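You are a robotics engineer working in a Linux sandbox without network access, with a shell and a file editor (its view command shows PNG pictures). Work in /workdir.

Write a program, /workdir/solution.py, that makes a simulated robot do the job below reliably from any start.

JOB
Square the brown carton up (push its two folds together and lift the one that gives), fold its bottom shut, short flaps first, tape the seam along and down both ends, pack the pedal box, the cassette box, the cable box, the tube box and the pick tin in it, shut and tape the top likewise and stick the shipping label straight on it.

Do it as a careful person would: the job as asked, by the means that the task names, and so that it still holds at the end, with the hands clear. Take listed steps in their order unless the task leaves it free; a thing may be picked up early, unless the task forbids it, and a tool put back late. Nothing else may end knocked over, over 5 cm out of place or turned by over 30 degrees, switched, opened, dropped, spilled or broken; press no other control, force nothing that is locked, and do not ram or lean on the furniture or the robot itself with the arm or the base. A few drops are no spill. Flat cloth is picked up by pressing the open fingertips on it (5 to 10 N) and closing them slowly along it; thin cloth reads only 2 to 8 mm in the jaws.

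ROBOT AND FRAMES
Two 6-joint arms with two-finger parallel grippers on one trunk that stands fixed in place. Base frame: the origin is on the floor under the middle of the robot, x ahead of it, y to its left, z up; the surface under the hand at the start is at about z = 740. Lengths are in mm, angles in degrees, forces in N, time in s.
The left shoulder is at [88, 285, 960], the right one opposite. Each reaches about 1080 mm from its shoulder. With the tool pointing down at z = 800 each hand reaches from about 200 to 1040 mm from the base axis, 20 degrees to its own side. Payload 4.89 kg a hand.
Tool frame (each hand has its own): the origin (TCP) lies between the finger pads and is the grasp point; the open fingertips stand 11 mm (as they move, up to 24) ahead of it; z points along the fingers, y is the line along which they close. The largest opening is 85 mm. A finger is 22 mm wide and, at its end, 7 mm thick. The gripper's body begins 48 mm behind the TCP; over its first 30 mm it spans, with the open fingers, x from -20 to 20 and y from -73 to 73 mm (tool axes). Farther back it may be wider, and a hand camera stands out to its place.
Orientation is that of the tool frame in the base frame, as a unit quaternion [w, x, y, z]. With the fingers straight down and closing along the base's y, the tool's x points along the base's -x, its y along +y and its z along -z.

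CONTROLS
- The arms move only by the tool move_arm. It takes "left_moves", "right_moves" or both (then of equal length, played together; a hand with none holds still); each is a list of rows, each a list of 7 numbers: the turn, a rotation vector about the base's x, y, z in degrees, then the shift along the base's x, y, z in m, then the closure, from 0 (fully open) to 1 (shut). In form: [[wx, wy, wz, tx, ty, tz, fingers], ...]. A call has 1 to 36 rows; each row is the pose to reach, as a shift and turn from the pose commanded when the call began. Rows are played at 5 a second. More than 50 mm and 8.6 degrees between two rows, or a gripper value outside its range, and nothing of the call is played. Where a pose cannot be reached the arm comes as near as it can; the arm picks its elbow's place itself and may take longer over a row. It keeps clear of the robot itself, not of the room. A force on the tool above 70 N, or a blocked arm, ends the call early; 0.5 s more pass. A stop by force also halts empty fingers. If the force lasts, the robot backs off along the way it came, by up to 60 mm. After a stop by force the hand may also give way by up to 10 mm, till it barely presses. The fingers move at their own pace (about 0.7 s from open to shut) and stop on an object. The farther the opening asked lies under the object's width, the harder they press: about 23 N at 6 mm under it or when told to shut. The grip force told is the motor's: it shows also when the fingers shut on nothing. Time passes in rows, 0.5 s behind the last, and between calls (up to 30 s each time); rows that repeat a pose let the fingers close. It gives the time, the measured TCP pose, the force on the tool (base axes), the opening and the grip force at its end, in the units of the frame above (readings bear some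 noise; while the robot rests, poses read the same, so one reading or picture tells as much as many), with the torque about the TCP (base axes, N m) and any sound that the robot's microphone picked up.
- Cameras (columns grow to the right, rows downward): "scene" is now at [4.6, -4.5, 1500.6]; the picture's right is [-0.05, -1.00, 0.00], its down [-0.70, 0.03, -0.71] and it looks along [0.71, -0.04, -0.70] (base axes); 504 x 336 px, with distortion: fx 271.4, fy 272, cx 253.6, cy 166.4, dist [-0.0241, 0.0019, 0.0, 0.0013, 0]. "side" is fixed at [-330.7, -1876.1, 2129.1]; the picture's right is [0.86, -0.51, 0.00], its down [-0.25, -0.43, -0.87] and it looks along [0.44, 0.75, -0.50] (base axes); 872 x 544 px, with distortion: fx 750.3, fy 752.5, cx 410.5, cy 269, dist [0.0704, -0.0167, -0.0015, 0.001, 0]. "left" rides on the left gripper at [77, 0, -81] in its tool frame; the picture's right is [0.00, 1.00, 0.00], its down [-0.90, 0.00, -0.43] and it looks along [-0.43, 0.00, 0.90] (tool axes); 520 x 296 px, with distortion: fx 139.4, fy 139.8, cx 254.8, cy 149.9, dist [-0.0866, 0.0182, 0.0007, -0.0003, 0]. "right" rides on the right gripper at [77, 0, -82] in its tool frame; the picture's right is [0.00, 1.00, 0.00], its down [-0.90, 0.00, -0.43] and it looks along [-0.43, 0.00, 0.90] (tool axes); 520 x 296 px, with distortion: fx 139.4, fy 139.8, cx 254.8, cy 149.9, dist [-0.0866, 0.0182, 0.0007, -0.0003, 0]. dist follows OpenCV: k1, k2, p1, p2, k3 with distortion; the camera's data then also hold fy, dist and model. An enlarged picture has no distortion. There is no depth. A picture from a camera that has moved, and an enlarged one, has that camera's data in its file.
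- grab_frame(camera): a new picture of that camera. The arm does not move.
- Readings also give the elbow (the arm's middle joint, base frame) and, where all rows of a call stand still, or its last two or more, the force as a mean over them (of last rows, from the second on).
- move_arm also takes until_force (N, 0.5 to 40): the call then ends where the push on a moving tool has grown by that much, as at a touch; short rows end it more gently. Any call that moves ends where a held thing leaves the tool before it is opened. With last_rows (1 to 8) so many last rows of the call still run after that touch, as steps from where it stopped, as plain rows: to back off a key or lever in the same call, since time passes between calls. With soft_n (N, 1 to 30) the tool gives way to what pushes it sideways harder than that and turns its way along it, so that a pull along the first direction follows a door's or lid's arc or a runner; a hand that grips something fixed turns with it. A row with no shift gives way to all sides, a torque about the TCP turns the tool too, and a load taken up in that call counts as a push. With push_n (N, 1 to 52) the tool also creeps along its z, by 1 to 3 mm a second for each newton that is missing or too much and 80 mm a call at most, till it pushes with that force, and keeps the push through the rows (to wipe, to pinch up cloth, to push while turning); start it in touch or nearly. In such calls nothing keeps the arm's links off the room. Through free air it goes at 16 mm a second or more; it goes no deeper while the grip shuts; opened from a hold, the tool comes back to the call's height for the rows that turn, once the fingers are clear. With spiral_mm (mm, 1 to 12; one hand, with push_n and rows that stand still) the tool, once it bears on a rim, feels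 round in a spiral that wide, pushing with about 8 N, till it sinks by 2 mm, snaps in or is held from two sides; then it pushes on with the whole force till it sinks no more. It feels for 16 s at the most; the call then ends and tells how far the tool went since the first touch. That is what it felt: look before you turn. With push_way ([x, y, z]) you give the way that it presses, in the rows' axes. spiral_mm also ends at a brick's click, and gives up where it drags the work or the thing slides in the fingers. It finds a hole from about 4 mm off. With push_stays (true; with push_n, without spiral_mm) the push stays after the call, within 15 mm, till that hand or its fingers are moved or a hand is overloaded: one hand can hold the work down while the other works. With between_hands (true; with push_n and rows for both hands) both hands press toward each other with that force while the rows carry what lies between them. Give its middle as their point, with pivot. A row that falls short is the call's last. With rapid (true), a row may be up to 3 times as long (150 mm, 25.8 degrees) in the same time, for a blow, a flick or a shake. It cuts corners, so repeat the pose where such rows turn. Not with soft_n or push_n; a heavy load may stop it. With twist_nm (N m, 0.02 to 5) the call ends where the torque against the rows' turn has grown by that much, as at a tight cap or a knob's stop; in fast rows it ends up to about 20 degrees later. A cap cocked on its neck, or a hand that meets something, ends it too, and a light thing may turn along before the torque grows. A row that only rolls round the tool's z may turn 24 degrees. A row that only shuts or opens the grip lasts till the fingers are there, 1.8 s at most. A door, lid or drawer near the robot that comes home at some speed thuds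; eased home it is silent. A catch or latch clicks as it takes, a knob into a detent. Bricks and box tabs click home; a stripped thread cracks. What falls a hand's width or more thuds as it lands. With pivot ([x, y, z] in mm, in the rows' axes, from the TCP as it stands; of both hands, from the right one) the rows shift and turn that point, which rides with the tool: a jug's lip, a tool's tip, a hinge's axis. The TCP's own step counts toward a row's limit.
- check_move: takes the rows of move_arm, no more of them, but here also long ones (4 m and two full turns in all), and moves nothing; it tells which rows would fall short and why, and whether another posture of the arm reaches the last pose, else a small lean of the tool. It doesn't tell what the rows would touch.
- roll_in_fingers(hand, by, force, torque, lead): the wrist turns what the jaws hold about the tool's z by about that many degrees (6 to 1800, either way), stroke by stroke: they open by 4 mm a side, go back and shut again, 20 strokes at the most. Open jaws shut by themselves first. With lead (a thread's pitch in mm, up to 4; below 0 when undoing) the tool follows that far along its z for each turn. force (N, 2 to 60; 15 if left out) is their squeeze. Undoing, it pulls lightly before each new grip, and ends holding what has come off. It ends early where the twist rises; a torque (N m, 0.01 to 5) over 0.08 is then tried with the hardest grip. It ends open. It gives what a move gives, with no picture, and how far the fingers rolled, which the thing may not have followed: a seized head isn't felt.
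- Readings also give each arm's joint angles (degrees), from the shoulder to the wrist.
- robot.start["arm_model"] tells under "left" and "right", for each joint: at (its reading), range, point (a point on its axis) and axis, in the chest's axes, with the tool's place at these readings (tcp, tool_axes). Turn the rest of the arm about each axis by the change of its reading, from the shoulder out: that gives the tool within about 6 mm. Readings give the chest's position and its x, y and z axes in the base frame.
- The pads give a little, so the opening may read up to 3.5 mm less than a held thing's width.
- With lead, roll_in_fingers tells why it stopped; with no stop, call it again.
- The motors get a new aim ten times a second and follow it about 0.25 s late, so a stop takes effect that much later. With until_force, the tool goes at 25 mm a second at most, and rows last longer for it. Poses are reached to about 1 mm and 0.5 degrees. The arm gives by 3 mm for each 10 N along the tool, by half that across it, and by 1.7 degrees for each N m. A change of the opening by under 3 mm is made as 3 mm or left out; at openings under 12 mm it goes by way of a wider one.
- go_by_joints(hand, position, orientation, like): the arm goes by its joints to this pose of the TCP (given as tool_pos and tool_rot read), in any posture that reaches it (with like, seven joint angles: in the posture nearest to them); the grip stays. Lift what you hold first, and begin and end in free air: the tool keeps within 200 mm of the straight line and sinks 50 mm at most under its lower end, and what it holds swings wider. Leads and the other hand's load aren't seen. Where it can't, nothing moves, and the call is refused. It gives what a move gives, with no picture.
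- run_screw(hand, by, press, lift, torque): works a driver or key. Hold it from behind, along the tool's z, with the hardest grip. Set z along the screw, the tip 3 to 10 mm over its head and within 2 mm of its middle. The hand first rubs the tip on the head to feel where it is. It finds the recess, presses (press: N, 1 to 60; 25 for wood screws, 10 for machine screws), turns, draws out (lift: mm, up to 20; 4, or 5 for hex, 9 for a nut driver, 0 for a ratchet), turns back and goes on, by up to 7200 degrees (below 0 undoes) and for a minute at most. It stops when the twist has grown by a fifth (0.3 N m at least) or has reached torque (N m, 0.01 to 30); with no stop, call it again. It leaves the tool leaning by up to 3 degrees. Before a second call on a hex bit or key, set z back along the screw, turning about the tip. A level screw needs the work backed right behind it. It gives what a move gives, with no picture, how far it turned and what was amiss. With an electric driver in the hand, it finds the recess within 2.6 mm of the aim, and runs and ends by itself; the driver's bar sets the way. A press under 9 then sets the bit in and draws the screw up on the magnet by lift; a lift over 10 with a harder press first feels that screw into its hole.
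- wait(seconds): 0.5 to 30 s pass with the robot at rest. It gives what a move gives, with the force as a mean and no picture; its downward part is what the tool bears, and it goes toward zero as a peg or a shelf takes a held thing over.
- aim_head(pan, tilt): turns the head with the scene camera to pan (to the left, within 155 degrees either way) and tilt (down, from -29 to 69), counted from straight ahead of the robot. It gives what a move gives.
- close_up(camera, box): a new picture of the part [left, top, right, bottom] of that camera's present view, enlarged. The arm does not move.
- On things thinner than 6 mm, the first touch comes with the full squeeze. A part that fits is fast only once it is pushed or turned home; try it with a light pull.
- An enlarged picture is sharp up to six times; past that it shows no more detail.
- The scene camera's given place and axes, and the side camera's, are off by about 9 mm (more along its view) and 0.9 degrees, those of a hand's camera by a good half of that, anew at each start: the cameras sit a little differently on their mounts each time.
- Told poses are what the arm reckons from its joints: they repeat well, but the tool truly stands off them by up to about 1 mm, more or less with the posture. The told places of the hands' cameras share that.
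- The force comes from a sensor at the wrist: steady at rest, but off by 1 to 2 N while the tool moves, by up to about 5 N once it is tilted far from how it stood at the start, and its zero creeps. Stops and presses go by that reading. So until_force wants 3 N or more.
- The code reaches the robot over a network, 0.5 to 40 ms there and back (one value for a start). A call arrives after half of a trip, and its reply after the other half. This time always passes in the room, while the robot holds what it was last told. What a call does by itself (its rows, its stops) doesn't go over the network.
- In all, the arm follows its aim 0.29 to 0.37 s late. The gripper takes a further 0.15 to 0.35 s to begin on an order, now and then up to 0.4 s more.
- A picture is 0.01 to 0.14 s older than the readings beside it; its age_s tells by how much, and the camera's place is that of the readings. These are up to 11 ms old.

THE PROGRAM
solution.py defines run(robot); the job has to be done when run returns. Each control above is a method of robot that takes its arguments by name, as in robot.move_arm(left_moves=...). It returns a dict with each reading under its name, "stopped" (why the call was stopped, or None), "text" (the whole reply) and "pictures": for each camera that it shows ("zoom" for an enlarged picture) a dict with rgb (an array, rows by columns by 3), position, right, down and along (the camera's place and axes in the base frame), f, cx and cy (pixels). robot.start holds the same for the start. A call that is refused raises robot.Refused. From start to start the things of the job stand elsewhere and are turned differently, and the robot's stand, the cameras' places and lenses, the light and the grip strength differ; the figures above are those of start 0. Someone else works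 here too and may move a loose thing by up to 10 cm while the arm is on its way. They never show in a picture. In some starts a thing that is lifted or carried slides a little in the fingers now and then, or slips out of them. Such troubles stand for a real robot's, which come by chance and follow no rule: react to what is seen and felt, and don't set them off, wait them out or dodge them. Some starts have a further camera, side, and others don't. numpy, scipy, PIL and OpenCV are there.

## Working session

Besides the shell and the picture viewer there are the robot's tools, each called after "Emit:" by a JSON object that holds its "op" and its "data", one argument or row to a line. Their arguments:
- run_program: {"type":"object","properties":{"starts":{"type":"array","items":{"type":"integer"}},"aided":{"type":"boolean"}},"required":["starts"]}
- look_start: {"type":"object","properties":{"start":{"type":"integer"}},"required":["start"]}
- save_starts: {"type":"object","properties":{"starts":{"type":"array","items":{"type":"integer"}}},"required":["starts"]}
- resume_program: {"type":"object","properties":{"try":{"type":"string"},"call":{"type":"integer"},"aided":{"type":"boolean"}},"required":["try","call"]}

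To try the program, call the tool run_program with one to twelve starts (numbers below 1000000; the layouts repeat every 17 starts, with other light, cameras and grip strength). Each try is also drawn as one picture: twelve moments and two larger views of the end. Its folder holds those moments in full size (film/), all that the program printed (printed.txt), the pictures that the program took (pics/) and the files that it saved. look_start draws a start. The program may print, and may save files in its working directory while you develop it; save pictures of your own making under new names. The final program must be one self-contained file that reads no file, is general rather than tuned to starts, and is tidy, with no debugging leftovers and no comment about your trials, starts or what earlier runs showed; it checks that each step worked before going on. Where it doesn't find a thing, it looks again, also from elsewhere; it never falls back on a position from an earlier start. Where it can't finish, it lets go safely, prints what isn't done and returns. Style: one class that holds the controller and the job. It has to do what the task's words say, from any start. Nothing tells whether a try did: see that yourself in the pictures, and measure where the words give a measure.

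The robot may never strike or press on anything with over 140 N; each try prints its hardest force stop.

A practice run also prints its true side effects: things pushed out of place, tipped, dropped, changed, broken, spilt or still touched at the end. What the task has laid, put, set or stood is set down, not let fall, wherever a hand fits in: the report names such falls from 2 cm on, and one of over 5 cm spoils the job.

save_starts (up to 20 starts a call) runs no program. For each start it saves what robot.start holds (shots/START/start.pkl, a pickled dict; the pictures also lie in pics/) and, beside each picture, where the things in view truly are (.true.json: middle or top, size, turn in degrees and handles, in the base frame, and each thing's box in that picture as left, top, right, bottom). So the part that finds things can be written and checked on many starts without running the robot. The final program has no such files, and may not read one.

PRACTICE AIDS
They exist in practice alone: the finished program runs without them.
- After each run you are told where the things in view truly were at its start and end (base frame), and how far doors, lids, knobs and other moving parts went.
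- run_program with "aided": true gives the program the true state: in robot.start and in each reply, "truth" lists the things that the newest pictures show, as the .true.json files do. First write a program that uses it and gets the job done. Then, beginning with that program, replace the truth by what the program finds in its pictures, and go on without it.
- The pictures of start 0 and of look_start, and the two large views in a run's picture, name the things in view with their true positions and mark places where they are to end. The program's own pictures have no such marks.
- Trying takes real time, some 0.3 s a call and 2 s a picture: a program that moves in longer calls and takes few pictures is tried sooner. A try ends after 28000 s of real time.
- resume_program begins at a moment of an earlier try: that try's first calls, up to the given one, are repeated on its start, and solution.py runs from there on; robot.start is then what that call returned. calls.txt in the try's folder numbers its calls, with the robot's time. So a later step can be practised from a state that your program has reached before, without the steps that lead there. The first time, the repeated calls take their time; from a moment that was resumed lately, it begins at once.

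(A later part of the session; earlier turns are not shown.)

Emit:
{"op": "run_program", "data": {
  "starts": [65,61,62,63,64,66,67,69],
  "aided": true
}}

```text
start 65: the program ran to its end; ended at 905 s after 529 calls; force stops 0; side effects: none; picture: runs/096_start65/film.png
truly, at the start (base frame, mm): pedal box middle [793.0, 567.0, 764.0], turned -84.0 degrees; brown carton inside top [818.0, 97.0, 818.0], turned 81.0 degrees; cassette box middle [703.0, 563.0, 780.0], turned -89.0 degrees; cable box middle [608.0, 568.0, 759.0], turned -83.0 degrees; tube box middle [769.0, 454.0, 762.0], turned 1.0 degrees; pick tin middle [628.0, 454.0, 755.0], turned 7.0 degrees; shipping label middle [747.0, -445.0, 815.0], turned -78.0 degrees; white order tray middle [700.0, 523.0, 746.0], turned -87.0 degrees; brown carton left top flap middle [684.0, 82.0, 748.0], turned to 0.0 degrees (shut 90.0, open 0.0); brown carton right top flap middle [719.0, 300.0, 744.0], turned to -0.0 degrees (shut 90.0, open 0.0); brown carton front top flap middle [686.0, 117.0, 742.0], turned to 0.0 degrees (shut 90.0, open 0.0); brown carton back top flap middle [709.0, 266.0, 751.0], turned to 0.0 degrees (shut 90.0, open 0.0); red tape gun middle [721.0, -242.0, 769.0], turned 2.0 degrees; brown carton left wall middle [768.0, 69.0, 748.0], turned to 2.0 degrees (shut 90.0, open 0.0)
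truly, at the end (base frame, mm): brown carton middle [748.0, 64.0, 792.0], turned -41.0 degrees; pedal box middle [656.0, 52.0, 767.0], turned 50.0 degrees; brown carton inside top [697.0, 6.0, 748.0], turned -41.0 degrees; cassette box middle [765.0, -41.0, 783.0], turned 49.0 degrees; cable box middle [722.0, 1.0, 761.0], turned 49.0 degrees; tube box middle [652.0, 57.0, 805.0], turned 50.0 degrees; pick tin middle [720.0, -3.0, 787.0], turned 50.0 degrees; shipping label middle [672.0, -17.0, 845.0], turned 49.0 degrees; white order tray middle [700.0, 523.0, 746.0], turned -87.0 degrees; label feeder middle [746.0, -445.0, 777.0], turned -78.0 degrees
truly, parts that move: brown carton left top flap turns from 90 (shut) to 0 (open) degrees: 0 at the start, 0 to 99.3 on the way, 89.8 at the end; brown carton right top flap turns from 90 (shut) to 0 (open) degrees: -0 at the start, -0.1 to 97.8 on the way, 89.8 at the end; brown carton front top flap turns from 90 (shut) to 0 (open) degrees: 0 at the start, 0 to 90.3 on the way, 90.2 at the end; brown carton back top flap turns from 90 (shut) to 0 (open) degrees: 0 at the start, -38.4 to 90.3 on the way, 90.1 at the end; brown carton left wall turns from 90 (shut) to 0 (open) degrees: 2 at the start, 2 to 92 on the way, 88.2 at the end; brown carton right wall turns from 90 (shut) to 0 (open) degrees: 2 at the start, 2 to 92 on the way, 88.2 at the end; brown carton back wall turns from 90 (shut) to 0 (open) degrees: 178 at the start, 88 to 178 on the way, 91.8 at the end; brown carton right bottom flap turns from 90 (shut) to 0 (open) degrees: -0 at the start, -0.1 to 98.5 on the way, 89.7 at the end
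[88] t=91 MISS flat carton (729,71,35.6) 0.26
[529] t=905 ALL DONE

start 61: the program ran to its end; ended at 871 s after 513 calls; force stops 0; side effects: none; picture: runs/096_start61/film.png
truly, at the start (base frame, mm): pedal box middle [840.0, 415.0, 764.0], turned -89.0 degrees; brown carton inside top [676.0, 97.0, 818.0], turned -70.0 degrees; cassette box middle [750.0, 418.0, 780.0], turned -94.0 degrees; cable box middle [656.0, 432.0, 759.0], turned -88.0 degrees; tube box middle [806.0, 304.0, 762.0], turned -4.0 degrees; pick tin middle [667.0, 316.0, 755.0], turned 2.0 degrees; shipping label middle [764.0, -434.0, 815.0], turned -76.0 degrees; brown carton back bottom flap middle [685.0, -59.0, 751.0], turned to 0.0 degrees (shut 90.0, open 0.0); white order tray middle [744.0, 378.0, 746.0], turned -92.0 degrees; brown carton right bottom flap middle [701.0, -90.0, 744.0], turned to -0.0 degrees (shut 90.0, open 0.0); brown carton front bottom flap middle [635.0, 82.0, 742.0], turned to 0.0 degrees (shut 90.0, open 0.0); brown carton left bottom flap middle [626.0, 117.0, 748.0], turned to 0.0 degrees (shut 90.0, open 0.0); brown carton back wall middle [769.0, -29.0, 751.0], turned to 178.0 degrees (shut 90.0, open 0.0); red tape gun middle [754.0, -241.0, 769.0], turned 1.0 degrees; brown carton left wall middle [706.0, 146.0, 748.0], turned to 2.0 degrees (shut 90.0, open 0.0); brown carton back top flap middle [852.0, 1.0, 751.0], turned to 0.0 degrees (shut 90.0, open 0.0)
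truly, at the end (base frame, mm): brown carton middle [751.0, 54.0, 792.0], turned -40.0 degrees; pedal box middle [657.0, 34.0, 767.0], turned 50.0 degrees; brown carton inside top [702.0, -5.0, 748.0], turned -40.0 degrees; cassette box middle [769.0, -53.0, 783.0], turned -129.0 degrees; cable box middle [727.0, -15.0, 761.0], turned 52.0 degrees; tube box middle [658.0, 36.0, 805.0], turned 51.0 degrees; pick tin middle [725.0, -17.0, 787.0], turned 52.0 degrees; shipping label middle [673.0, -28.0, 845.0], turned 51.0 degrees; label feeder middle [761.0, -434.0, 777.0], turned -75.0 degrees; white order tray middle [744.0, 378.0, 746.0], turned -92.0 degrees
truly, parts that move: brown carton back bottom flap turns from 90 (shut) to 0 (open) degrees: 0 at the start, 0 to 90.3 on the way, 90 at the end; brown carton right bottom flap turns from 90 (shut) to 0 (open) degrees: -0 at the start, -0 to 98 on the way, 89.7 at the end; brown carton front bottom flap turns from 90 (shut) to 0 (open) degrees: 0 at the start, -1 to 90.3 on the way, 90 at the end; brown carton left bottom flap turns from 90 (shut) to 0 (open) degrees: 0 at the start, 0 to 98.4 on the way, 89.7 at the end; brown carton back wall turns from 90 (shut) to 0 (open) degrees: 178 at the start, 87 to 178 on the way, 91.3 at the end; brown carton left wall turns from 90 (shut) to 0 (open) degrees: 2 at the start, 2 to 93 on the way, 88.8 at the end; brown carton back top flap turns from 90 (shut) to 0 (open) degrees: 0 at the start, -38.3 to 90.3 on the way, 90.2 at the end; brown carton left top flap turns from 90 (shut) to 0 (open) degrees: 0 at the start, 0 to 98 on the way, 89.9 at the end
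[65] t=49 MISS flat carton (743,41,20.3) 0.31
[101] STOP stopped in row 3 (right hand): the held thing left the tool; the commanded pose is now the measured one
[513] t=871 ALL DONE

start 62: the program ran to its end; ended at 898 s after 516 calls; force stops 0; side effects: none; picture: runs/096_start62/film.png
truly, at the start (base frame, mm): pedal box middle [713.0, 258.0, 764.0], turned 94.0 degrees; brown carton inside top [720.0, -25.0, 818.0], turned -62.0 degrees; cassette box middle [803.0, 259.0, 780.0], turned 89.0 degrees; cable box middle [898.0, 250.0, 759.0], turned 95.0 degrees; tube box middle [742.0, 370.0, 762.0], turned 179.0 degrees; pick tin middle [882.0, 364.0, 755.0], turned -175.0 degrees; shipping label middle [916.0, -549.0, 815.0], turned -75.0 degrees; brown carton back bottom flap middle [751.0, -179.0, 751.0], turned to 0.0 degrees (shut 90.0, open 0.0); brown carton front bottom flap middle [681.0, -46.0, 742.0], turned to 0.0 degrees (shut 90.0, open 0.0); brown carton left bottom flap middle [668.0, -13.0, 748.0], turned to 0.0 degrees (shut 90.0, open 0.0); brown carton right bottom flap middle [771.0, -208.0, 744.0], turned to -0.0 degrees (shut 90.0, open 0.0); brown carton back wall middle [830.0, -137.0, 751.0], turned to 178.0 degrees (shut 90.0, open 0.0); brown carton left wall middle [743.0, 27.0, 748.0], turned to 2.0 degrees (shut 90.0, open 0.0); brown carton right wall middle [846.0, -168.0, 744.0], turned to 2.0 degrees (shut 90.0, open 0.0); white order tray middle [808.0, 299.0, 746.0], turned 91.0 degrees; red tape gun middle [791.0, -371.0, 769.0], turned 3.0 degrees
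truly, at the end (base frame, mm): brown carton middle [771.0, 47.0, 792.0], turned -42.0 degrees; pedal box middle [682.0, 37.0, 767.0], turned -131.0 degrees; brown carton inside top [720.0, -9.0, 748.0], turned -42.0 degrees; cassette box middle [789.0, -60.0, 783.0], turned 48.0 degrees; cable box middle [745.0, -22.0, 761.0], turned -131.0 degrees; tube box middle [680.0, 40.0, 805.0], turned -132.0 degrees; pick tin middle [746.0, -18.0, 787.0], turned -131.0 degrees; shipping label middle [691.0, -33.0, 845.0], turned 48.0 degrees; red tape gun middle [791.0, -368.0, 769.0], turned 3.0 degrees; label feeder middle [914.0, -549.0, 777.0], turned -75.0 degrees
truly, parts that move: brown carton back bottom flap turns from 90 (shut) to 0 (open) degrees: 0 at the start, 0 to 90.3 on the way, 90 at the end; brown carton front bottom flap turns from 90 (shut) to 0 (open) degrees: 0 at the start, 0 to 90.3 on the way, 90 at the end; brown carton left bottom flap turns from 90 (shut) to 0 (open) degrees: 0 at the start, 0 to 99.3 on the way, 89.7 at the end; brown carton right bottom flap turns from 90 (shut) to 0 (open) degrees: -0 at the start, -0 to 98.5 on the way, 89.7 at the end; brown carton back wall turns from 90 (shut) to 0 (open) degrees: 178 at the start, 87 to 178 on the way, 92.4 at the end; brown carton left wall turns from 90 (shut) to 0 (open) degrees: 2 at the start, 2 to 93 on the way, 87.6 at the end; brown carton right wall turns from 90 (shut) to 0 (open) degrees: 2 at the start, 2 to 93 on the way, 87.6 at the end; brown carton left top flap turns from 90 (shut) to 0 (open) degrees: 0 at the start, 0 to 98.3 on the way, 89.9 at the end
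[255] t=449 MISS pedal box
[516] t=898 ALL DONE

start 63: the program ran to its end; ended at 872 s after 517 calls; force stops 0; side effects: none; picture: runs/096_start63/film.png
truly, at the start (base frame, mm): pedal box middle [871.0, 372.0, 764.0], turned -87.0 degrees; brown carton inside top [720.0, 40.0, 818.0], turned -68.0 degrees; cassette box middle [781.0, 371.0, 780.0], turned -92.0 degrees; cable box middle [686.0, 381.0, 759.0], turned -86.0 degrees; tube box middle [842.0, 260.0, 762.0], turned -2.0 degrees; pick tin middle [702.0, 266.0, 755.0], turned 4.0 degrees; shipping label middle [812.0, -489.0, 815.0], turned -110.0 degrees; white order tray middle [776.0, 331.0, 746.0], turned -90.0 degrees; brown carton back bottom flap middle [734.0, -116.0, 751.0], turned to 0.0 degrees (shut 90.0, open 0.0); brown carton right bottom flap middle [750.0, -147.0, 744.0], turned to -0.0 degrees (shut 90.0, open 0.0); red tape gun middle [767.0, -276.0, 769.0], turned 6.0 degrees; brown carton front bottom flap middle [679.0, 23.0, 742.0], turned to 0.0 degrees (shut 90.0, open 0.0); brown carton left wall middle [749.0, 89.0, 748.0], turned to 2.0 degrees (shut 90.0, open 0.0); brown carton left bottom flap middle [670.0, 58.0, 748.0], turned to 0.0 degrees (shut 90.0, open 0.0); brown carton left top flap middle [828.0, 120.0, 748.0], turned to 0.0 degrees (shut 90.0, open 0.0); brown carton back wall middle [816.0, -83.0, 751.0], turned to 178.0 degrees (shut 90.0, open 0.0)
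truly, at the end (base frame, mm): brown carton middle [765.0, 47.0, 792.0], turned -41.0 degrees; pedal box middle [674.0, 30.0, 767.0], turned 49.0 degrees; brown carton inside top [714.0, -11.0, 748.0], turned -41.0 degrees; cassette box middle [779.0, -62.0, 783.0], turned -131.0 degrees; cable box middle [740.0, -20.0, 761.0], turned 50.0 degrees; tube box middle [666.0, 38.0, 805.0], turned 49.0 degrees; pick tin middle [738.0, -23.0, 787.0], turned 50.0 degrees; shipping label middle [685.0, -34.0, 845.0], turned 49.0 degrees; label feeder middle [811.0, -488.0, 777.0], turned -110.0 degrees; white order tray middle [776.0, 331.0, 746.0], turned -90.0 degrees
truly, parts that move: brown carton back bottom flap turns from 90 (shut) to 0 (open) degrees: 0 at the start, 0 to 90.3 on the way, 90 at the end; brown carton right bottom flap turns from 90 (shut) to 0 (open) degrees: -0 at the start, -0 to 97.6 on the way, 89.7 at the end; brown carton front bottom flap turns from 90 (shut) to 0 (open) degrees: 0 at the start, -1.1 to 90.3 on the way, 90 at the end; brown carton left wall turns from 90 (shut) to 0 (open) degrees: 2 at the start, 2 to 92.4 on the way, 87.5 at the end; brown carton left bottom flap turns from 90 (shut) to 0 (open) degrees: 0 at the start, 0 to 99.8 on the way, 89.7 at the end; brown carton left top flap turns from 90 (shut) to 0 (open) degrees: 0 at the start, 0 to 99 on the way, 89.9 at the end; brown carton back wall turns from 90 (shut) to 0 (open) degrees: 178 at the start, 87.6 to 178 on the way, 92.5 at the end; brown carton front top flap turns from 90 (shut) to 0 (open) degrees: 0 at the start, 0 to 90.3 on the way, 90.2 at the end
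[66] t=48 MISS flat carton (789,-13,21.2) 0.32
[517] t=871 ALL DONE

start 64: the program ran to its end; ended at 927 s after 564 calls; force stops 0; side effects: none; picture: runs/096_start64/film.png
truly, at the start (base frame, mm): pedal box middle [737.0, 405.0, 764.0], turned 8.0 degrees; brown carton inside top [745.0, -40.0, 818.0], turned -90.0 degrees; cassette box middle [745.0, 315.0, 780.0], turned 3.0 degrees; cable box middle [743.0, 220.0, 759.0], turned 9.0 degrees; tube box middle [851.0, 385.0, 762.0], turned 93.0 degrees; pick tin middle [856.0, 245.0, 755.0], turned 99.0 degrees; shipping label middle [857.0, -545.0, 815.0], turned -90.0 degrees; brown carton back bottom flap middle [701.0, -190.0, 751.0], turned to 0.0 degrees (shut 90.0, open 0.0); brown carton right bottom flap middle [705.0, -225.0, 744.0], turned to -0.0 degrees (shut 90.0, open 0.0); brown carton front bottom flap middle [701.0, -40.0, 742.0], turned to 0.0 degrees (shut 90.0, open 0.0); brown carton back wall middle [790.0, -190.0, 751.0], turned to 178.0 degrees (shut 90.0, open 0.0); brown carton left bottom flap middle [705.0, -5.0, 748.0], turned to 0.0 degrees (shut 90.0, open 0.0)
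truly, at the end (base frame, mm): brown carton middle [768.0, 47.0, 792.0], turned -42.0 degrees; pedal box middle [677.0, 34.0, 767.0], turned 48.0 degrees; brown carton inside top [717.0, -11.0, 748.0], turned -42.0 degrees; cassette box middle [785.0, -62.0, 783.0], turned 48.0 degrees; cable box middle [746.0, -19.0, 761.0], turned 48.0 degrees; tube box middle [677.0, 32.0, 805.0], turned -132.0 degrees; pick tin middle [742.0, -22.0, 787.0], turned 49.0 degrees; shipping label middle [687.0, -34.0, 845.0], turned 48.0 degrees; label feeder middle [856.0, -545.0, 777.0], turned -90.0 degrees; red tape gun middle [809.0, -392.0, 769.0], turned 0.0 degrees; white order tray middle [785.0, 314.0, 746.0], turned 5.0 degrees
truly, parts that move: brown carton back bottom flap turns from 90 (shut) to 0 (open) degrees: 0 at the start, 0 to 90.3 on the way, 90 at the end; brown carton right bottom flap turns from 90 (shut) to 0 (open) degrees: -0 at the start, -0 to 99.3 on the way, 89.7 at the end; brown carton front bottom flap turns from 90 (shut) to 0 (open) degrees: 0 at the start, 0 to 90.3 on the way, 90 at the end; brown carton back wall turns from 90 (shut) to 0 (open) degrees: 178 at the start, 85.7 to 178 on the way, 92.5 at the end; brown carton left bottom flap turns from 90 (shut) to 0 (open) degrees: 0 at the start, 0 to 98.9 on the way, 89.7 at the end; brown carton left wall turns from 90 (shut) to 0 (open) degrees: 2 at the start, 2 to 94.3 on the way, 87.5 at the end; brown carton left top flap turns from 90 (shut) to 0 (open) degrees: 0 at the start, 0 to 98.2 on the way, 89.9 at the end; brown carton back top flap turns from 90 (shut) to 0 (open) degrees: 0 at the start, -37.7 to 90.3 on the way, 90.2 at the end
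[14] t=6 MISS cable box
[15] t=6 MISS cable box
[290] t=493 MISS cable box (742,219,8.9) 0.70
[291] t=493 MISS cable box
[292] t=493 MISS cable box
Trying again: the pick tin is not in the fingers.
[564] t=927 ALL DONE

start 66: the program ran to its end; ended at 814 s after 491 calls; force stops 0; side effects: none; picture: runs/096_start66/film.png
truly, at the start (base frame, mm): brown carton middle [775.0, 63.0, 742.0], turned -78.0 degrees; pedal box middle [911.0, 396.0, 764.0], turned -84.0 degrees; brown carton inside top [732.0, 54.0, 818.0], turned -78.0 degrees; cassette box middle [822.0, 391.0, 780.0], turned -89.0 degrees; cable box middle [726.0, 395.0, 759.0], turned -83.0 degrees; tube box middle [888.0, 283.0, 762.0], turned 1.0 degrees; pick tin middle [748.0, 281.0, 755.0], turned 7.0 degrees; shipping label middle [790.0, -488.0, 815.0], turned -85.0 degrees; brown carton back bottom flap middle [720.0, -102.0, 751.0], turned to 0.0 degrees (shut 90.0, open 0.0); brown carton front bottom flap middle [689.0, 45.0, 742.0], turned to 0.0 degrees (shut 90.0, open 0.0); brown carton back wall middle [806.0, -83.0, 751.0], turned to 178.0 degrees (shut 90.0, open 0.0); brown carton left bottom flap middle [685.0, 80.0, 748.0], turned to 0.0 degrees (shut 90.0, open 0.0); red tape gun middle [787.0, -268.0, 769.0], turned -6.0 degrees; brown carton left wall middle [768.0, 98.0, 748.0], turned to 2.0 degrees (shut 90.0, open 0.0); white order tray middle [819.0, 351.0, 746.0], turned -87.0 degrees; brown carton back top flap middle [893.0, -65.0, 751.0], turned to 0.0 degrees (shut 90.0, open 0.0)
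truly, at the end (base frame, mm): brown carton middle [767.0, 64.0, 792.0], turned -42.0 degrees; pedal box middle [677.0, 53.0, 767.0], turned 49.0 degrees; brown carton inside top [715.0, 8.0, 748.0], turned -42.0 degrees; cassette box middle [783.0, -44.0, 783.0], turned 48.0 degrees; cable box middle [740.0, 2.0, 761.0], turned 47.0 degrees; tube box middle [672.0, 58.0, 805.0], turned 47.0 degrees; pick tin middle [740.0, -4.0, 787.0], turned 48.0 degrees; shipping label middle [688.0, -14.0, 845.0], turned 47.0 degrees; label feeder middle [788.0, -488.0, 777.0], turned -85.0 degrees; white order tray middle [819.0, 351.0, 746.0], turned -87.0 degrees
truly, parts that move: brown carton back bottom flap turns from 90 (shut) to 0 (open) degrees: 0 at the start, 0 to 90.3 on the way, 90 at the end; brown carton front bottom flap turns from 90 (shut) to 0 (open) degrees: 0 at the start, -0.9 to 90.3 on the way, 90 at the end; brown carton back wall turns from 90 (shut) to 0 (open) degrees: 178 at the start, 88 to 178 on the way, 92.5 at the end; brown carton left bottom flap turns from 90 (shut) to 0 (open) degrees: 0 at the start, 0 to 98.5 on the way, 89.7 at the end; brown carton left wall turns from 90 (shut) to 0 (open) degrees: 2 at the start, 2 to 92 on the way, 87.5 at the end; brown carton back top flap turns from 90 (shut) to 0 (open) degrees: 0 at the start, -37.9 to 90.3 on the way, 90.2 at the end; brown carton left top flap turns from 90 (shut) to 0 (open) degrees: 0 at the start, 0 to 97.8 on the way, 89.8 at the end; brown carton front top flap turns from 90 (shut) to 0 (open) degrees: 0 at the start, -0.1 to 90.3 on the way, 90.2 at the end
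[67] t=51 MISS flat carton (791,-10,12.0) 0.35
[81] t=70 MISS flat carton (707,1,0.1) 0.09
[106] STOP stopped in row 3 (right hand): the held thing left the tool; the commanded pose is now the measured one
[491] t=814 ALL DONE

start 67: the program ran to its end; ended at 926 s after 545 calls; force stops 0; side effects: wj picks was dropped, not set down; pick tin was let fall 9 cm into its place; picture: runs/096_start67/film.png
truly, at the start (base frame, mm): brown carton middle [759.0, 45.0, 742.0], turned -54.0 degrees; pedal box middle [912.0, 374.0, 764.0], turned -106.0 degrees; brown carton inside top [723.0, 18.0, 818.0], turned -54.0 degrees; cassette box middle [827.0, 403.0, 780.0], turned -111.0 degrees; cable box middle [740.0, 444.0, 759.0], turned -105.0 degrees; tube box middle [847.0, 278.0, 762.0], turned -21.0 degrees; pick tin middle [717.0, 330.0, 755.0], turned -15.0 degrees; shipping label middle [881.0, -488.0, 815.0], turned -85.0 degrees; brown carton front bottom flap middle [687.0, -8.0, 742.0], turned to 0.0 degrees (shut 90.0, open 0.0); brown carton left bottom flap middle [669.0, 22.0, 748.0], turned to 0.0 degrees (shut 90.0, open 0.0); brown carton back bottom flap middle [776.0, -129.0, 751.0], turned to 0.0 degrees (shut 90.0, open 0.0); white order tray middle [809.0, 367.0, 746.0], turned -109.0 degrees; brown carton right bottom flap middle [800.0, -155.0, 744.0], turned to -0.0 degrees (shut 90.0, open 0.0); red tape gun middle [802.0, -316.0, 769.0], turned -9.0 degrees; brown carton left wall middle [738.0, 73.0, 748.0], turned to 2.0 degrees (shut 90.0, open 0.0); brown carton back wall middle [848.0, -76.0, 751.0], turned to 178.0 degrees (shut 90.0, open 0.0)
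truly, at the end (base frame, mm): brown carton middle [769.0, 46.0, 792.0], turned -40.0 degrees; pedal box middle [678.0, 29.0, 767.0], turned -129.0 degrees; brown carton inside top [720.0, -14.0, 748.0], turned -40.0 degrees; cassette box middle [790.0, -64.0, 783.0], turned -130.0 degrees; cable box middle [681.0, 27.0, 802.0], turned -130.0 degrees; tube box middle [749.0, -32.0, 765.0], turned 53.0 degrees; pick tin middle [746.0, -24.0, 793.0], turned 51.0 degrees; shipping label middle [692.0, -39.0, 845.0], turned 51.0 degrees; label feeder middle [880.0, -488.0, 777.0], turned -86.0 degrees; white order tray middle [809.0, 367.0, 746.0], turned -109.0 degrees
truly, parts that move: brown carton front bottom flap turns from 90 (shut) to 0 (open) degrees: 0 at the start, 0 to 90.3 on the way, 90 at the end; brown carton left bottom flap turns from 90 (shut) to 0 (open) degrees: 0 at the start, 0 to 99.8 on the way, 89.7 at the end; brown carton back bottom flap turns from 90 (shut) to 0 (open) degrees: 0 at the start, 0 to 90.3 on the way, 90 at the end; brown carton right bottom flap turns from 90 (shut) to 0 (open) degrees: -0 at the start, -0 to 98.4 on the way, 89.7 at the end; brown carton left wall turns from 90 (shut) to 0 (open) degrees: 2 at the start, 2 to 94.9 on the way, 87.9 at the end; brown carton back wall turns from 90 (shut) to 0 (open) degrees: 178 at the start, 85.1 to 178 on the way, 92.1 at the end; brown carton left top flap turns from 90 (shut) to 0 (open) degrees: 0 at the start, 0 to 97.8 on the way, 89.8 at the end; brown carton front top flap turns from 90 (shut) to 0 (open) degrees: 0 at the start, -0.3 to 90.3 on the way, 90.2 at the end
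[291] STOP stopped in row 6 (left hand): the held thing left the tool; the commanded pose is now the measured one
[291] t=507 SLIP (cable box) ([742.1 442.4 220.8]) since 1.80
Trying again: the cable box slipped out of the fingers.
[396] STOP stopped in row 4 (left hand): the held thing left the tool; the commanded pose is now the measured one
[396] t=648 heard: thud
[396] t=648 SLIP (pick tin) ([734.8 -25.5 149.9]) since 6.6
Trying again: the pick tin slipped out of the fingers.
[545] t=926 ALL DONE

start 69: the program ran to its end; ended at 970 s after 597 calls; force stops 0; side effects: none; picture: runs/096_start69/film.png
truly, at the start (base frame, mm): brown carton middle [791.0, 60.0, 742.0], turned -48.0 degrees; pedal box middle [873.0, 433.0, 764.0], turned -88.0 degrees; brown carton inside top [758.0, 30.0, 818.0], turned -48.0 degrees; cassette box middle [783.0, 434.0, 780.0], turned -93.0 degrees; cable box middle [688.0, 445.0, 759.0], turned -87.0 degrees; tube box middle [842.0, 322.0, 762.0], turned -3.0 degrees; pick tin middle [702.0, 330.0, 755.0], turned 3.0 degrees; shipping label middle [843.0, -477.0, 815.0], turned -79.0 degrees; white order tray middle [778.0, 394.0, 746.0], turned -91.0 degrees; brown carton left bottom flap middle [704.0, 29.0, 748.0], turned to 0.0 degrees (shut 90.0, open 0.0); brown carton front bottom flap middle [725.0, 1.0, 742.0], turned to 0.0 degrees (shut 90.0, open 0.0); red tape gun middle [754.0, -297.0, 769.0], turned 0.0 degrees; brown carton back bottom flap middle [825.0, -111.0, 751.0], turned to 0.0 degrees (shut 90.0, open 0.0); brown carton left wall middle [768.0, 86.0, 748.0], turned to 2.0 degrees (shut 90.0, open 0.0); brown carton left top flap middle [831.0, 143.0, 748.0], turned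 to 0.0 degrees (shut 90.0, open 0.0)
truly, at the end (base frame, mm): brown carton middle [760.0, 47.0, 792.0], turned -41.0 degrees; pedal box middle [669.0, 34.0, 767.0], turned 49.0 degrees; cassette box middle [773.0, -62.0, 783.0], turned -132.0 degrees; cable box middle [668.0, 33.0, 802.0], turned -131.0 degrees; tube box middle [711.0, -6.0, 761.0], turned 48.0 degrees; pick tin middle [717.0, -6.0, 790.0], turned 49.0 degrees; shipping label middle [682.0, -34.0, 845.0], turned 49.0 degrees; label feeder middle [842.0, -477.0, 777.0], turned -79.0 degrees; white order tray middle [778.0, 394.0, 746.0], turned -91.0 degrees; red tape gun middle [754.0, -295.0, 769.0], turned 0.0 degrees
truly, parts that move: brown carton left bottom flap turns from 90 (shut) to 0 (open) degrees: 0 at the start, 0 to 100.3 on the way, 89.7 at the end; brown carton front bottom flap turns from 90 (shut) to 0 (open) degrees: 0 at the start, -1.3 to 90.3 on the way, 90 at the end; brown carton back bottom flap turns from 90 (shut) to 0 (open) degrees: 0 at the start, 0 to 90.3 on the way, 90 at the end; brown carton left wall turns from 90 (shut) to 0 (open) degrees: 2 at the start, 2 to 92.5 on the way, 87.5 at the end; brown carton left top flap turns from 90 (shut) to 0 (open) degrees: 0 at the start, 0 to 99.3 on the way, 89.9 at the end; brown carton front top flap turns from 90 (shut) to 0 (open) degrees: 0 at the start, 0 to 90.3 on the way, 90.2 at the end; brown carton right bottom flap turns from 90 (shut) to 0 (open) degrees: -0 at the start, -0 to 98.1 on the way, 89.7 at the end; brown carton back wall turns from 90 (shut) to 0 (open) degrees: 178 at the start, 87.5 to 178 on the way, 92.5 at the end
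[90] STOP stopped in row 3 (right hand): the held thing left the tool; the commanded pose is now the measured one
Trying again: the cable box is not in the fingers.
[402] SHORT ['left hand out of reach, approached as far as the arm can: row 9 (row 9: joint 3 at its end (1 is at the shoulder); short by 33.0 mm and 4.0 degrees)']
Trying again: a pose is out of reach.
[406] SHORT ['left hand out of reach, approached as far as the arm can: row 1 (row 1: joint 3 at its end (1 is at the shoulder); short by 33.0 mm and 0.0 degrees)']
[407] SHORT ['left hand out of reach, approached as far as the arm can: row 1 (row 1: joint 3 at its end (1 is at the shoulder); short by 8.0 mm and 0.0 degrees)']
[411] t=640 heard: thud
Trying again: the pick tin slipped out of the fingers.
[597] t=970 ALL DONE
```

```bash
cd /workdir; awk -F'[][]' '$2>=380 && $2<=440' runs/096_start67/notes.txt | cut -c1-220; echo; awk -F'[][]' '$2>=380 && $2<=470' runs/096_start69/notes.txt | cut -c1-220
```

```text
[383] t=628 inspect tube box [  5.  -30.2  24. ] (85 36 36) [0.  0.  0.1]
[386] t=633 glance carton (720,-20,49.8) 0.93
[387] t=633 glance pick tin (717,328,-14.6) 0.78
[389] t=637 glance pick tin (715,327,-14.4) 0.76
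[395] t=647 glance carton (722,-19,50.8) 0.87
[403] t=660 glance carton (722,-19,50.2) 0.91
[413] t=670 inspect cassette box [  2.9 -83.8  42. ] (112 36 72) [ 0.   0.  -1.4]
[413] t=670 inspect tube box [  2.5 -29.1  24. ] (85 36 36) [0. 0. 3.]
[413] t=670 inspect cable box [ 3.9 59.6 63. ] [90. 50. 30.] [ 0.   0.  -0.3]
[413] t=670 inspect pick tin [  6.7 -11.9  50.2] (57 40 22) [ 0.   0.  -3.1]
[419] t=686 glance carton (722,-19,50.3) 0.88
[434] t=704 inspect pick tin [  5.1 -26.   53. ] [57. 40. 22.] [0.  0.  0.9]
[436] t=709 DONE 5 pack the five things real 832 (wall 87.9)
[437] t=709 glance carton (722,-19,50.3) 0.91
[439] t=714 glance carton (718,-19,52.1) 0.92

[391] t=609 inspect tube box [ 4.   5.1 24. ] (85 36 36) [ 0.   0.  -0.4]
[394] t=614 glance carton (710,-16,47.9) 0.92
[395] t=614 glance pick tin (701,330,3.4) 0.85
[397] t=616 glance pick tin (702,331,4.0) 0.84
[409] t=636 glance carton (710,-16,47.9) 0.89
[418] t=650 glance carton (710,-16,48.0) 0.89
[428] t=659 inspect cassette box [  4.  -79.2  42. ] (112 36 72) [ 0.   0.  -0.6]
[428] t=659 inspect tube box [ 4.2  5.1 24. ] (85 36 36) [ 0.   0.  -0.2]
[428] t=659 inspect cable box [ 5.2 63.1 63. ] [90. 50. 30.] [0.  0.  0.5]
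[437] t=667 inspect pick tin [304.8 408.4  21.1] (57 40 22) [  0.    0.  -32.1]
[446] t=677 inspect pick tin [303.  408.1  21.1] (57 40 22) [  0.    0.  -32.7]
[452] t=693 glance carton (710,-15,48.1) 0.93
[467] t=710 inspect pick tin [ 9.6  0.6 53. ] [57. 40. 22.] [0.  0.  2.1]
[469] t=715 DONE 5 pack the five things real 855 (wall 87.5)
[470] t=715 glance carton (710,-16,48.1) 0.88
```

```bash
cd /workdir && sed -n 540,758p src/3_job.py && sed -n 326,435p src/1_head.py
```

```text
            self.park(LEFT)
            carton = self.approach_carton(lambda seen: self.go(LEFT, on_seam(self.height, 110, 70), frame=seen), LEFT)
            unloaded = self.force(LEFT)
            self.go(LEFT, on_seam(self.height, 15, 70), on_seam(self.height, -3), frame=carton, step=10)
            self.hold_seam(unloaded)

    def lay_strip(self):
        """Tape the seam, put the tape gun down and look at the work."""
        self.attempt(self.recover_gun, tries=2)
        if not self.tape_cut:
            self.keep_flaps_down()
            self.take_gun()
            self.run_tape()
            self.return_gun()
        self.park(LEFT, RIGHT)
        self.tape_cut = False
        if not self.is_taped():
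            raise RuntimeError("the tape does not cover the seam and both ends")

    def tape(self):
        self.gun_home = None
        self.attempt(self.lay_strip, tries=6, hands=[RIGHT])
        self.attempt(self.tidy_gun)

    # ------------------------------------------------------------------------------------ packing

    def look_down(self, point):
        """Views of a point of the carton's frame from three sides, in that frame."""
        carton, views = self.places[CARTON], []
        for x, y, yaw in ((35, -45, 0), (35, 75, 0), (45, -40, -90)):
            eye = reachable(LEFT, at(carton, point + vec(x, y, 0)), 220)
            self.go(LEFT, Pose(eye, down(carton.yaw + yaw), OPEN), Pose())
            view = self.look(LEFT, at(carton, (*point[:2], 30)), 520)
            views.append(seen_from(carton, without_tools(view, self.places)))
        return views

    def inspect(self, point, items=ITEMS):
        """Note how the items lie that show around a point of the carton's frame."""
        views = self.look_down(point)
        for item in items:
            known = self.boxes.get(item.name)
            box = known and box_nearby(views, known) or spot_in_space(views, item)
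            if box:
                self.boxes[item.name] = box

    def on_tray(self, item, grasp):
        """The hand's pose with an item at its place on the tray."""
        (x, y, _), yaw = self.places[item.name]
        return placed(Place(vec(x, y, TRAY_FLOOR), wrap(yaw, 180)), grasp.grip)

    def lift_item(self, item, grasp, pose):
        """Take an item from just above it, and lift it higher than the flaps."""
        if not self.go(LEFT, pose, step=10, until_force=8):
            raise RuntimeError(f"the fingers do not get round the {item.name}")
        self.grip(grasp.size[1] - 8, LEFT)
        if abs(self.pose(LEFT).opening - grasp.size[1]) > 5:
            raise RuntimeError(f"the {item.name} is not in the fingers")
        self.loads[LEFT] = Load(item.name, self.on_tray(item, grasp))
        self.go(LEFT, self.off(LEFT, Z * 10), self.off(LEFT, Z * 35), self.off(LEFT, Z * 125),
                Pose(reachable(LEFT, pose.p, OVER_FLAPS + grasp.grip.p[2], pose.R)))
        return grasp

    def pick(self, item):
        """Take an item that stands on the tray."""
        grasp = grasp_on(item.size, item.depth, 16)

        def hover(place):
            pose = self.on_tray(item, grasp)
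            self.go(LEFT, pose._replace(p=reachable(LEFT, place.p, 220)), shifted(pose, Z * (item.depth + 60)), Pose())

        self.find(item.name)
        self.approach(item.name, hover, LEFT)
        self.go(LEFT, self.off(LEFT, -Z * 45))
        return self.lift_item(item, grasp, self.on_tray(item, grasp))

    def locate(self, item):
        """Look for a fallen item, in the carton first; gives how it lies, in the carton's frame."""
        carton, last = self.places[CARTON], self.places[item.name].p
        view = without_tools(self.look(SCENE, MIDDLE, 1300), self.places)
        glimpses = [middle_of(view, patch, 30) for patch in blobs(coloured(view.rgb, item.colour), 3)]
        glimpses.sort(key=lambda point: np.linalg.norm(point - (carton.p + last) / 2))
        self.boxes.pop(item.name, None)
        for point in (carton.p, *glimpses, last, *at(carton, outline(170, 200, 200)[::2])):
            self.inspect((point - carton.p) @ rot(Z, carton.yaw))
            if item.name in self.boxes:
                if not is_inside(self.boxes[item.name].p):
                    self.inspect(self.boxes[item.name].p)
                return self.boxes[item.name]
        raise RuntimeError(f"the {item.name} is nowhere to be seen")

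    def retrieve(self, item):
        """Take an item from wherever it has fallen; None if it lies well in the carton, out of the fingers' reach."""
        carton, box = self.places[CARTON], self.locate(item)
        others = [other for other in self.boxes.values() if other is not box]
        room, grasp, pose = best_grasp(box, others, 2 - carton.yaw)
        if room < -1 and is_packed(box):
            self.park(LEFT)
            return None
        del self.boxes[item.name]
        pose = placed(carton, pose)
        self.go(LEFT, pose._replace(p=reachable(LEFT, raised(pose, 230).p, 230, pose.R)),
                raised(pose, max(140, pose.p[2] + 45)))
        return self.lift_item(item, grasp, pose)

    def stow(self, item, grasp):
        """Lower the held item into the carton until it stands on something, let go and see how it lies."""
        room, box, goal = best_slot(grasp, [box for box in self.boxes.values() if is_inside(box.p)])
        if room < -4:
            raise RuntimeError(f"there is no room for the hand with the {item.name}")
        entry = raised(goal, OVER_FLAPS + grasp.grip.p[2])
        self.go(LEFT, entry, frame=self.places[CARTON])
        carton = self.recheck(CARTON)
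        self.go(LEFT, entry, raised(goal, max(120 + grasp.grip.p[2], goal.p[2] + 30)), frame=carton, step=30)
        if self.go(LEFT, raised(goal, goal.p[2] + 25), frame=carton, step=10, until_force=8):
            self.go(LEFT, Pose(goal.p - Z * 12), frame=carton, step=8, until_force=4)
        if self.pose(LEFT).p[2] > goal.p[2] + 28:
            self.go(LEFT, entry, frame=carton)
            raise RuntimeError(f"the {item.name} does not go down into the carton")
        self.let_go(LEFT, goal.opening)
        self.boxes[item.name] = box
        self.go(LEFT, raised(goal, goal.p[2] + 40), frame=carton, step=10)
        self.go(LEFT, entry, frame=carton)
        self.inspect(np.zeros(3), [item])
        self.park(LEFT)
        if not is_packed(self.boxes[item.name]):
            raise RuntimeError(f"the {item.name} does not lie well in the carton")

    def pack_item(self, item, ways_to_take):
        self.centre_carton()
        grasp = next(ways_to_take)(item)
        if grasp:
            self.stow(item, grasp)

    def pack(self):
        self.attempt(self.splay_near_flap)
        for item in ITEMS:
            self.attempt(self.pack_item, item, iter([self.pick] + 4 * [self.retrieve]), tries=5)

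    # ---------------------------------------------------------------------------------- the label

    def take_label(self):
        """Pinch the label where it stands out over the feeder's edge, and lift it off."""
        def pinch(back=0.0, up=0.0):
            return tips_at(vec(-66 - back, 0, 7 + up), pinching(0, 25))._replace(opening=36)

        def hover(place):
            self.go(RIGHT, Pose(reachable(RIGHT, at(place, (-140, 0, 0)), 295), down(place.yaw - 90), 36),
                    placed(place, pinch(55, 80)), Pose())

        self.centre_carton()
        self.find(LABEL)
        place = self.approach(LABEL, hover, RIGHT)
        if not self.go(RIGHT, pinch(40), pinch(), frame=place, step=10, until_force=6):
            raise RuntimeError("the fingers do not get round the label's end")
        self.grip(SHUT, RIGHT)
        self.go(RIGHT, self.off(RIGHT, rot(Z, place.yaw) @ vec(-17, 0, 170)), step=8)
        self.go(RIGHT, Pose(vec(650, -400, TRAVEL), pinching(50, 45)), Pose(vec(700, -200, TRAVEL), pinching(100, 45)),
                step=25, turn=5)
        if self.glance(LABEL):
            raise RuntimeError("the label is still on its feeder")

    def stick_label(self):
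        """Let the label's far end touch, lay the rest down over it, let go and dab it on."""
        self.attempt(self.take_label)
        carton, top, R = self.recheck(CARTON), self.height + 2, pinching(90, 45)

        def laying(y, height, opening=SHUT):
            return tips_at(vec(-36, y, top + height), R)._replace(opening=opening)

        def dabbing(y, height):
            return tips_at(vec(-36, y, top + height), rot(X, -15) @ down(-90))

        self.go(RIGHT, laying(25, 160), frame=carton, step=25, turn=5)
        self.go(RIGHT, laying(25, 123), *(laying(80 - 136 * cos(angle), 136 * sin(angle)) for angle in (50, 35, 20, 5)),
                frame=carton, step=8)
        self.go(LEFT, dabbing(50, 100), dabbing(50, 15), frame=carton)
        unloaded = self.force(LEFT)
        self.go(LEFT, dabbing(50, -2), frame=carton, step=5)
        depth = -2 - self.bear(LEFT, -Z, 8, unloaded, 2.0, 6)
        self.go(RIGHT, *[laying(-56, 14, 12)] * 4, laying(-90, 18, 12), frame=carton, step=5)
        self.go(RIGHT, self.off(RIGHT, vec(-25, -50, 70)), Pose(vec(700, -300, TRAVEL), pinching(100, 45)))
        self.park(RIGHT)
        for y in (68, 25, 0, -25, -48, -68):
            self.go(LEFT, self.off(LEFT, Z * 14), placed(carton, dabbing(y, 12)))
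            self.go(LEFT, dabbing(y, depth), Pose(), frame=carton, step=6)
        self.park(LEFT)
        carton = self.find(CARTON)
        found = spot_block(self.look(SCENE, carton.p + Z * top, 420), "white", LABEL_SIZE, self.height)
        if not found or found.fit < 0.8 or abs(wrap(found.place.yaw - carton.yaw - 90, 180)) > 5:
            raise RuntimeError("the label does not lie flat and straight on the carton")

    # ------------------------------------------------------------------------------------ the job

    def steps(self):
        return [("look the table over", lambda: self.attempt(self.survey)),
                ("square the carton up", self.square_up),
                ("fold the bottom shut", lambda: self.attempt(self.shut, 0)),
                ("tape the bottom", self.tape),
                ("turn the carton upright", self.turn_upright),
                ("pack the five things", self.pack),
                ("fold the top shut", lambda: self.attempt(self.shut, 40)),
                ("tape the top", self.tape),
                ("stick the label on", self.stick_label)]

    def work(self):
        steps = self.steps()
        for index, (_, step) in enumerate(steps):
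            try:
                step()
            except Exception as trouble:
                print(f"Giving up: {trouble}. Not done: {'; '.join(name for name, _ in steps[index:])}.")
                with suppress(RuntimeError):
                    self.release(LEFT, RIGHT)
                return
        print("The carton is packed, taped and labelled.")


def run(robot):
    CartonPacker(robot).work()

# -------------------------------------------------------- items in and around the upright carton

def corners(box):
    return box.p + block(box.size) @ box.R.T


def gap_to(box, points):
    """How far points are outside a box; below zero inside it."""
    beyond = np.abs((points - box.p) @ box.R) - vec(*box.size) / 2
    return np.linalg.norm(beyond.clip(0), axis=-1) + beyond.max(-1).clip(None, 0)


def is_inside(point):
    return abs(point[0]) < HALF_WIDTH and abs(point[1]) < HALF_LENGTH


def is_packed(box):
    return np.all(np.abs(corners(box)) < (HALF_WIDTH + 2, HALF_LENGTH + 2, HEADROOM + 5))


def carton_walls(inside=True):
    """The walls with their flaps, filled out on the side where the hand is not to be."""
    hinge, level, splayed = UPRIGHT + HINGE + CARD, np.eye(3), rot(Y, -SPLAY)
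    wall, end, top, thick = HALF_WIDTH - CARD, HALF_LENGTH - CARD, hinge + FLAP, 60 if inside else CARD
    flap = Box(vec(-wall, 0, hinge) + splayed @ vec(-thick, 0, FLAP) / 2, splayed, (thick, 2 * end, FLAP))
    if not inside:
        return [flap, Box(Z * top / 2, level, (2 * HALF_WIDTH, 2 * HALF_LENGTH, top))]
    return [flap, Box(vec(-wall - thick / 2, 0, hinge / 2), level, (thick, 2 * end, hinge)),
            Box(vec(wall + thick / 2, 0, top / 2), level, (thick, 2 * end, top)),
            *(Box(vec(0, (end + thick / 2) * side, top / 2), level, (2 * wall, thick, top)) for side in (1, -1))]


@cache
def hand_outline(opening):
    """Points on the fingers, the knuckles, the body and the camera, in the tool's frame."""
    half, tip = opening / 2, tip_reach(opening)
    side = [(half, 0), (half, tip - 1), (half + 7, tip - 1), (half + 13, -22), (0.8 * half + 34, -27), (67, -80)]
    back = [(96, -105), (87, -84), (65, -95), (20, -48), (-20, -48), (-53, -84), (-53, -121)]
    strokes = [[(x, y * sign, z) for y, z in side] for x in (-11, 11) for sign in (1, -1)]
    strokes += [[(x, y, z) for x, z in back] for y in (-20, 20)]
    return np.vstack([line(start, end) for stroke in strokes for start, end in zip(stroke, stroke[1:])])


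def hand_gap(pose, obstacles):
    points = pose.p + hand_outline(pose.opening) @ pose.R.T
    return min(points[:, 2].min(), *(gap_to(box, points).min() for box in obstacles))


def grasp_on(size, depth, play, shift=0.0, pitch=0.0):
    """Fingers that reach some depth down an item's sides."""
    grip = tips_at(vec(-shift, 0, size[2] - depth), down() @ rot(Y, pitch), size[1])
    return Grasp(size, grip._replace(opening=min(OPEN, size[1] + play)))


def best_grasp(box, others, heading):
    """The grasp on a box, however it lies, that leaves the hand most room: that room, the grasp and the hand's pose.

    The wrist turns by 117 degrees to either side of a heading.
    """
    up, options = np.argmax(np.abs(box.R[2])), []
    obstacles = [box, *others, *carton_walls(is_inside(box.p))]
    for (along, across), sign in product(permutations({0, 1, 2} - {up}), (1, -1)):
        y, z = box.R[:, across] * sign, -box.R[:, up] * np.sign(box.R[2, up])
        axes, size = np.column_stack([np.cross(y, z), y, z]), vec(*box.size)[[along, across, up]]
        if size[1] > OPEN - 10 or abs(wrap(heading_of(y) - 90 - heading)) > 117:
            continue
        for pitch, lean, shift, depth, play in product((0, -15, 15, -30, 30), range(-24, 25, 8), (0, -15, 15),
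                                                       (14, min(22, size[2] - 6)), (10, 18)):
            grasp, R = grasp_on(size, depth, play, shift, pitch), axes @ rot(Y, pitch) @ rot(X, lean)
            tips = box.p + axes @ vec(shift, depth * sin(-lean) / 2, depth - size[2] / 2)
            pose = tips_at(tips, R, grasp.grip.opening)
            room, slant = hand_gap(pose, obstacles), np.degrees(np.arccos(min(1.0, -R[2, 2])))
            cost = (cramped(room, 5) + cramped(30, slant) + (size[1] - size[0]).clip(0) - depth / 8
                    + np.sum((vec(pitch, lean, shift) / (10, 10, 10)) ** 2))
            options.append((cost, room, grasp, pose))
    return min(options, key=lambda option: option[0])[1:]


def best_slot(grasp, packed):
    """Where a held item stands lowest and firmly with room for the hand: that room, its box and the hand's pose.

    Near an end wall the hand leans away from it, and the item comes down on its inner edge.
    """
    (length, width, height), obstacles, options = grasp.size, packed + carton_walls(), []
    cells = grid(HALF_WIDTH, HALF_LENGTH, 3).reshape(-1, 3)
    columns = cells + Z * np.arange(0, 120, 2.0)[:, None, None]
    heights = np.max([np.full(len(cells), INNER_FLOOR),
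                      *(np.max(columns[..., 2] * (gap_to(box, columns) < 1), 0) for box in packed)], 0)
    for x, y in product((-9, 6, 12), range(-90, 91, 3)):
        offsets = cells[:, :2] - (x, y)
        under = np.all(np.abs(offsets) < (length / 2 + 3, width / 2 + 3), 1)
        on = heights[under].max()
        bearing = offsets[under & (heights > on - 6)]
        footing = min(*bearing.max(0), *-bearing.min(0))
        for lean in np.sign(y) * vec(0, 8, 17):
            R, edge = rot(X, lean), Y * np.sign(lean) * width / 2
            pose = Pose(vec(x, y, on) - edge + R @ (grasp.grip.p + edge), R @ grasp.grip.R, min(OPEN, width + 8))
            room = hand_gap(pose, obstacles)
            cost = (3 * cramped(room, 5) + cramped(footing, 14) + cramped(HEADROOM - 4, on + height)
                    + cramped(HALF_LENGTH - 12, abs(y) + width / 2) + on / 4 - abs(y + 1) / 8 + abs(x - 6) / 10
                    + abs(lean) / 16)
            options.append((cost, room, Box(vec(x, y, on + height / 2), np.eye(3), grasp.size), pose))
    return min(options, key=lambda option: option[0])[1:]


def raised(pose, height):
    """A pose drawn back along the fingers, to a height."""
    return Pose(pose.p + pose.R[:, 2] * (height - pose.p[2]) / pose.R[2, 2], pose.R)
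```

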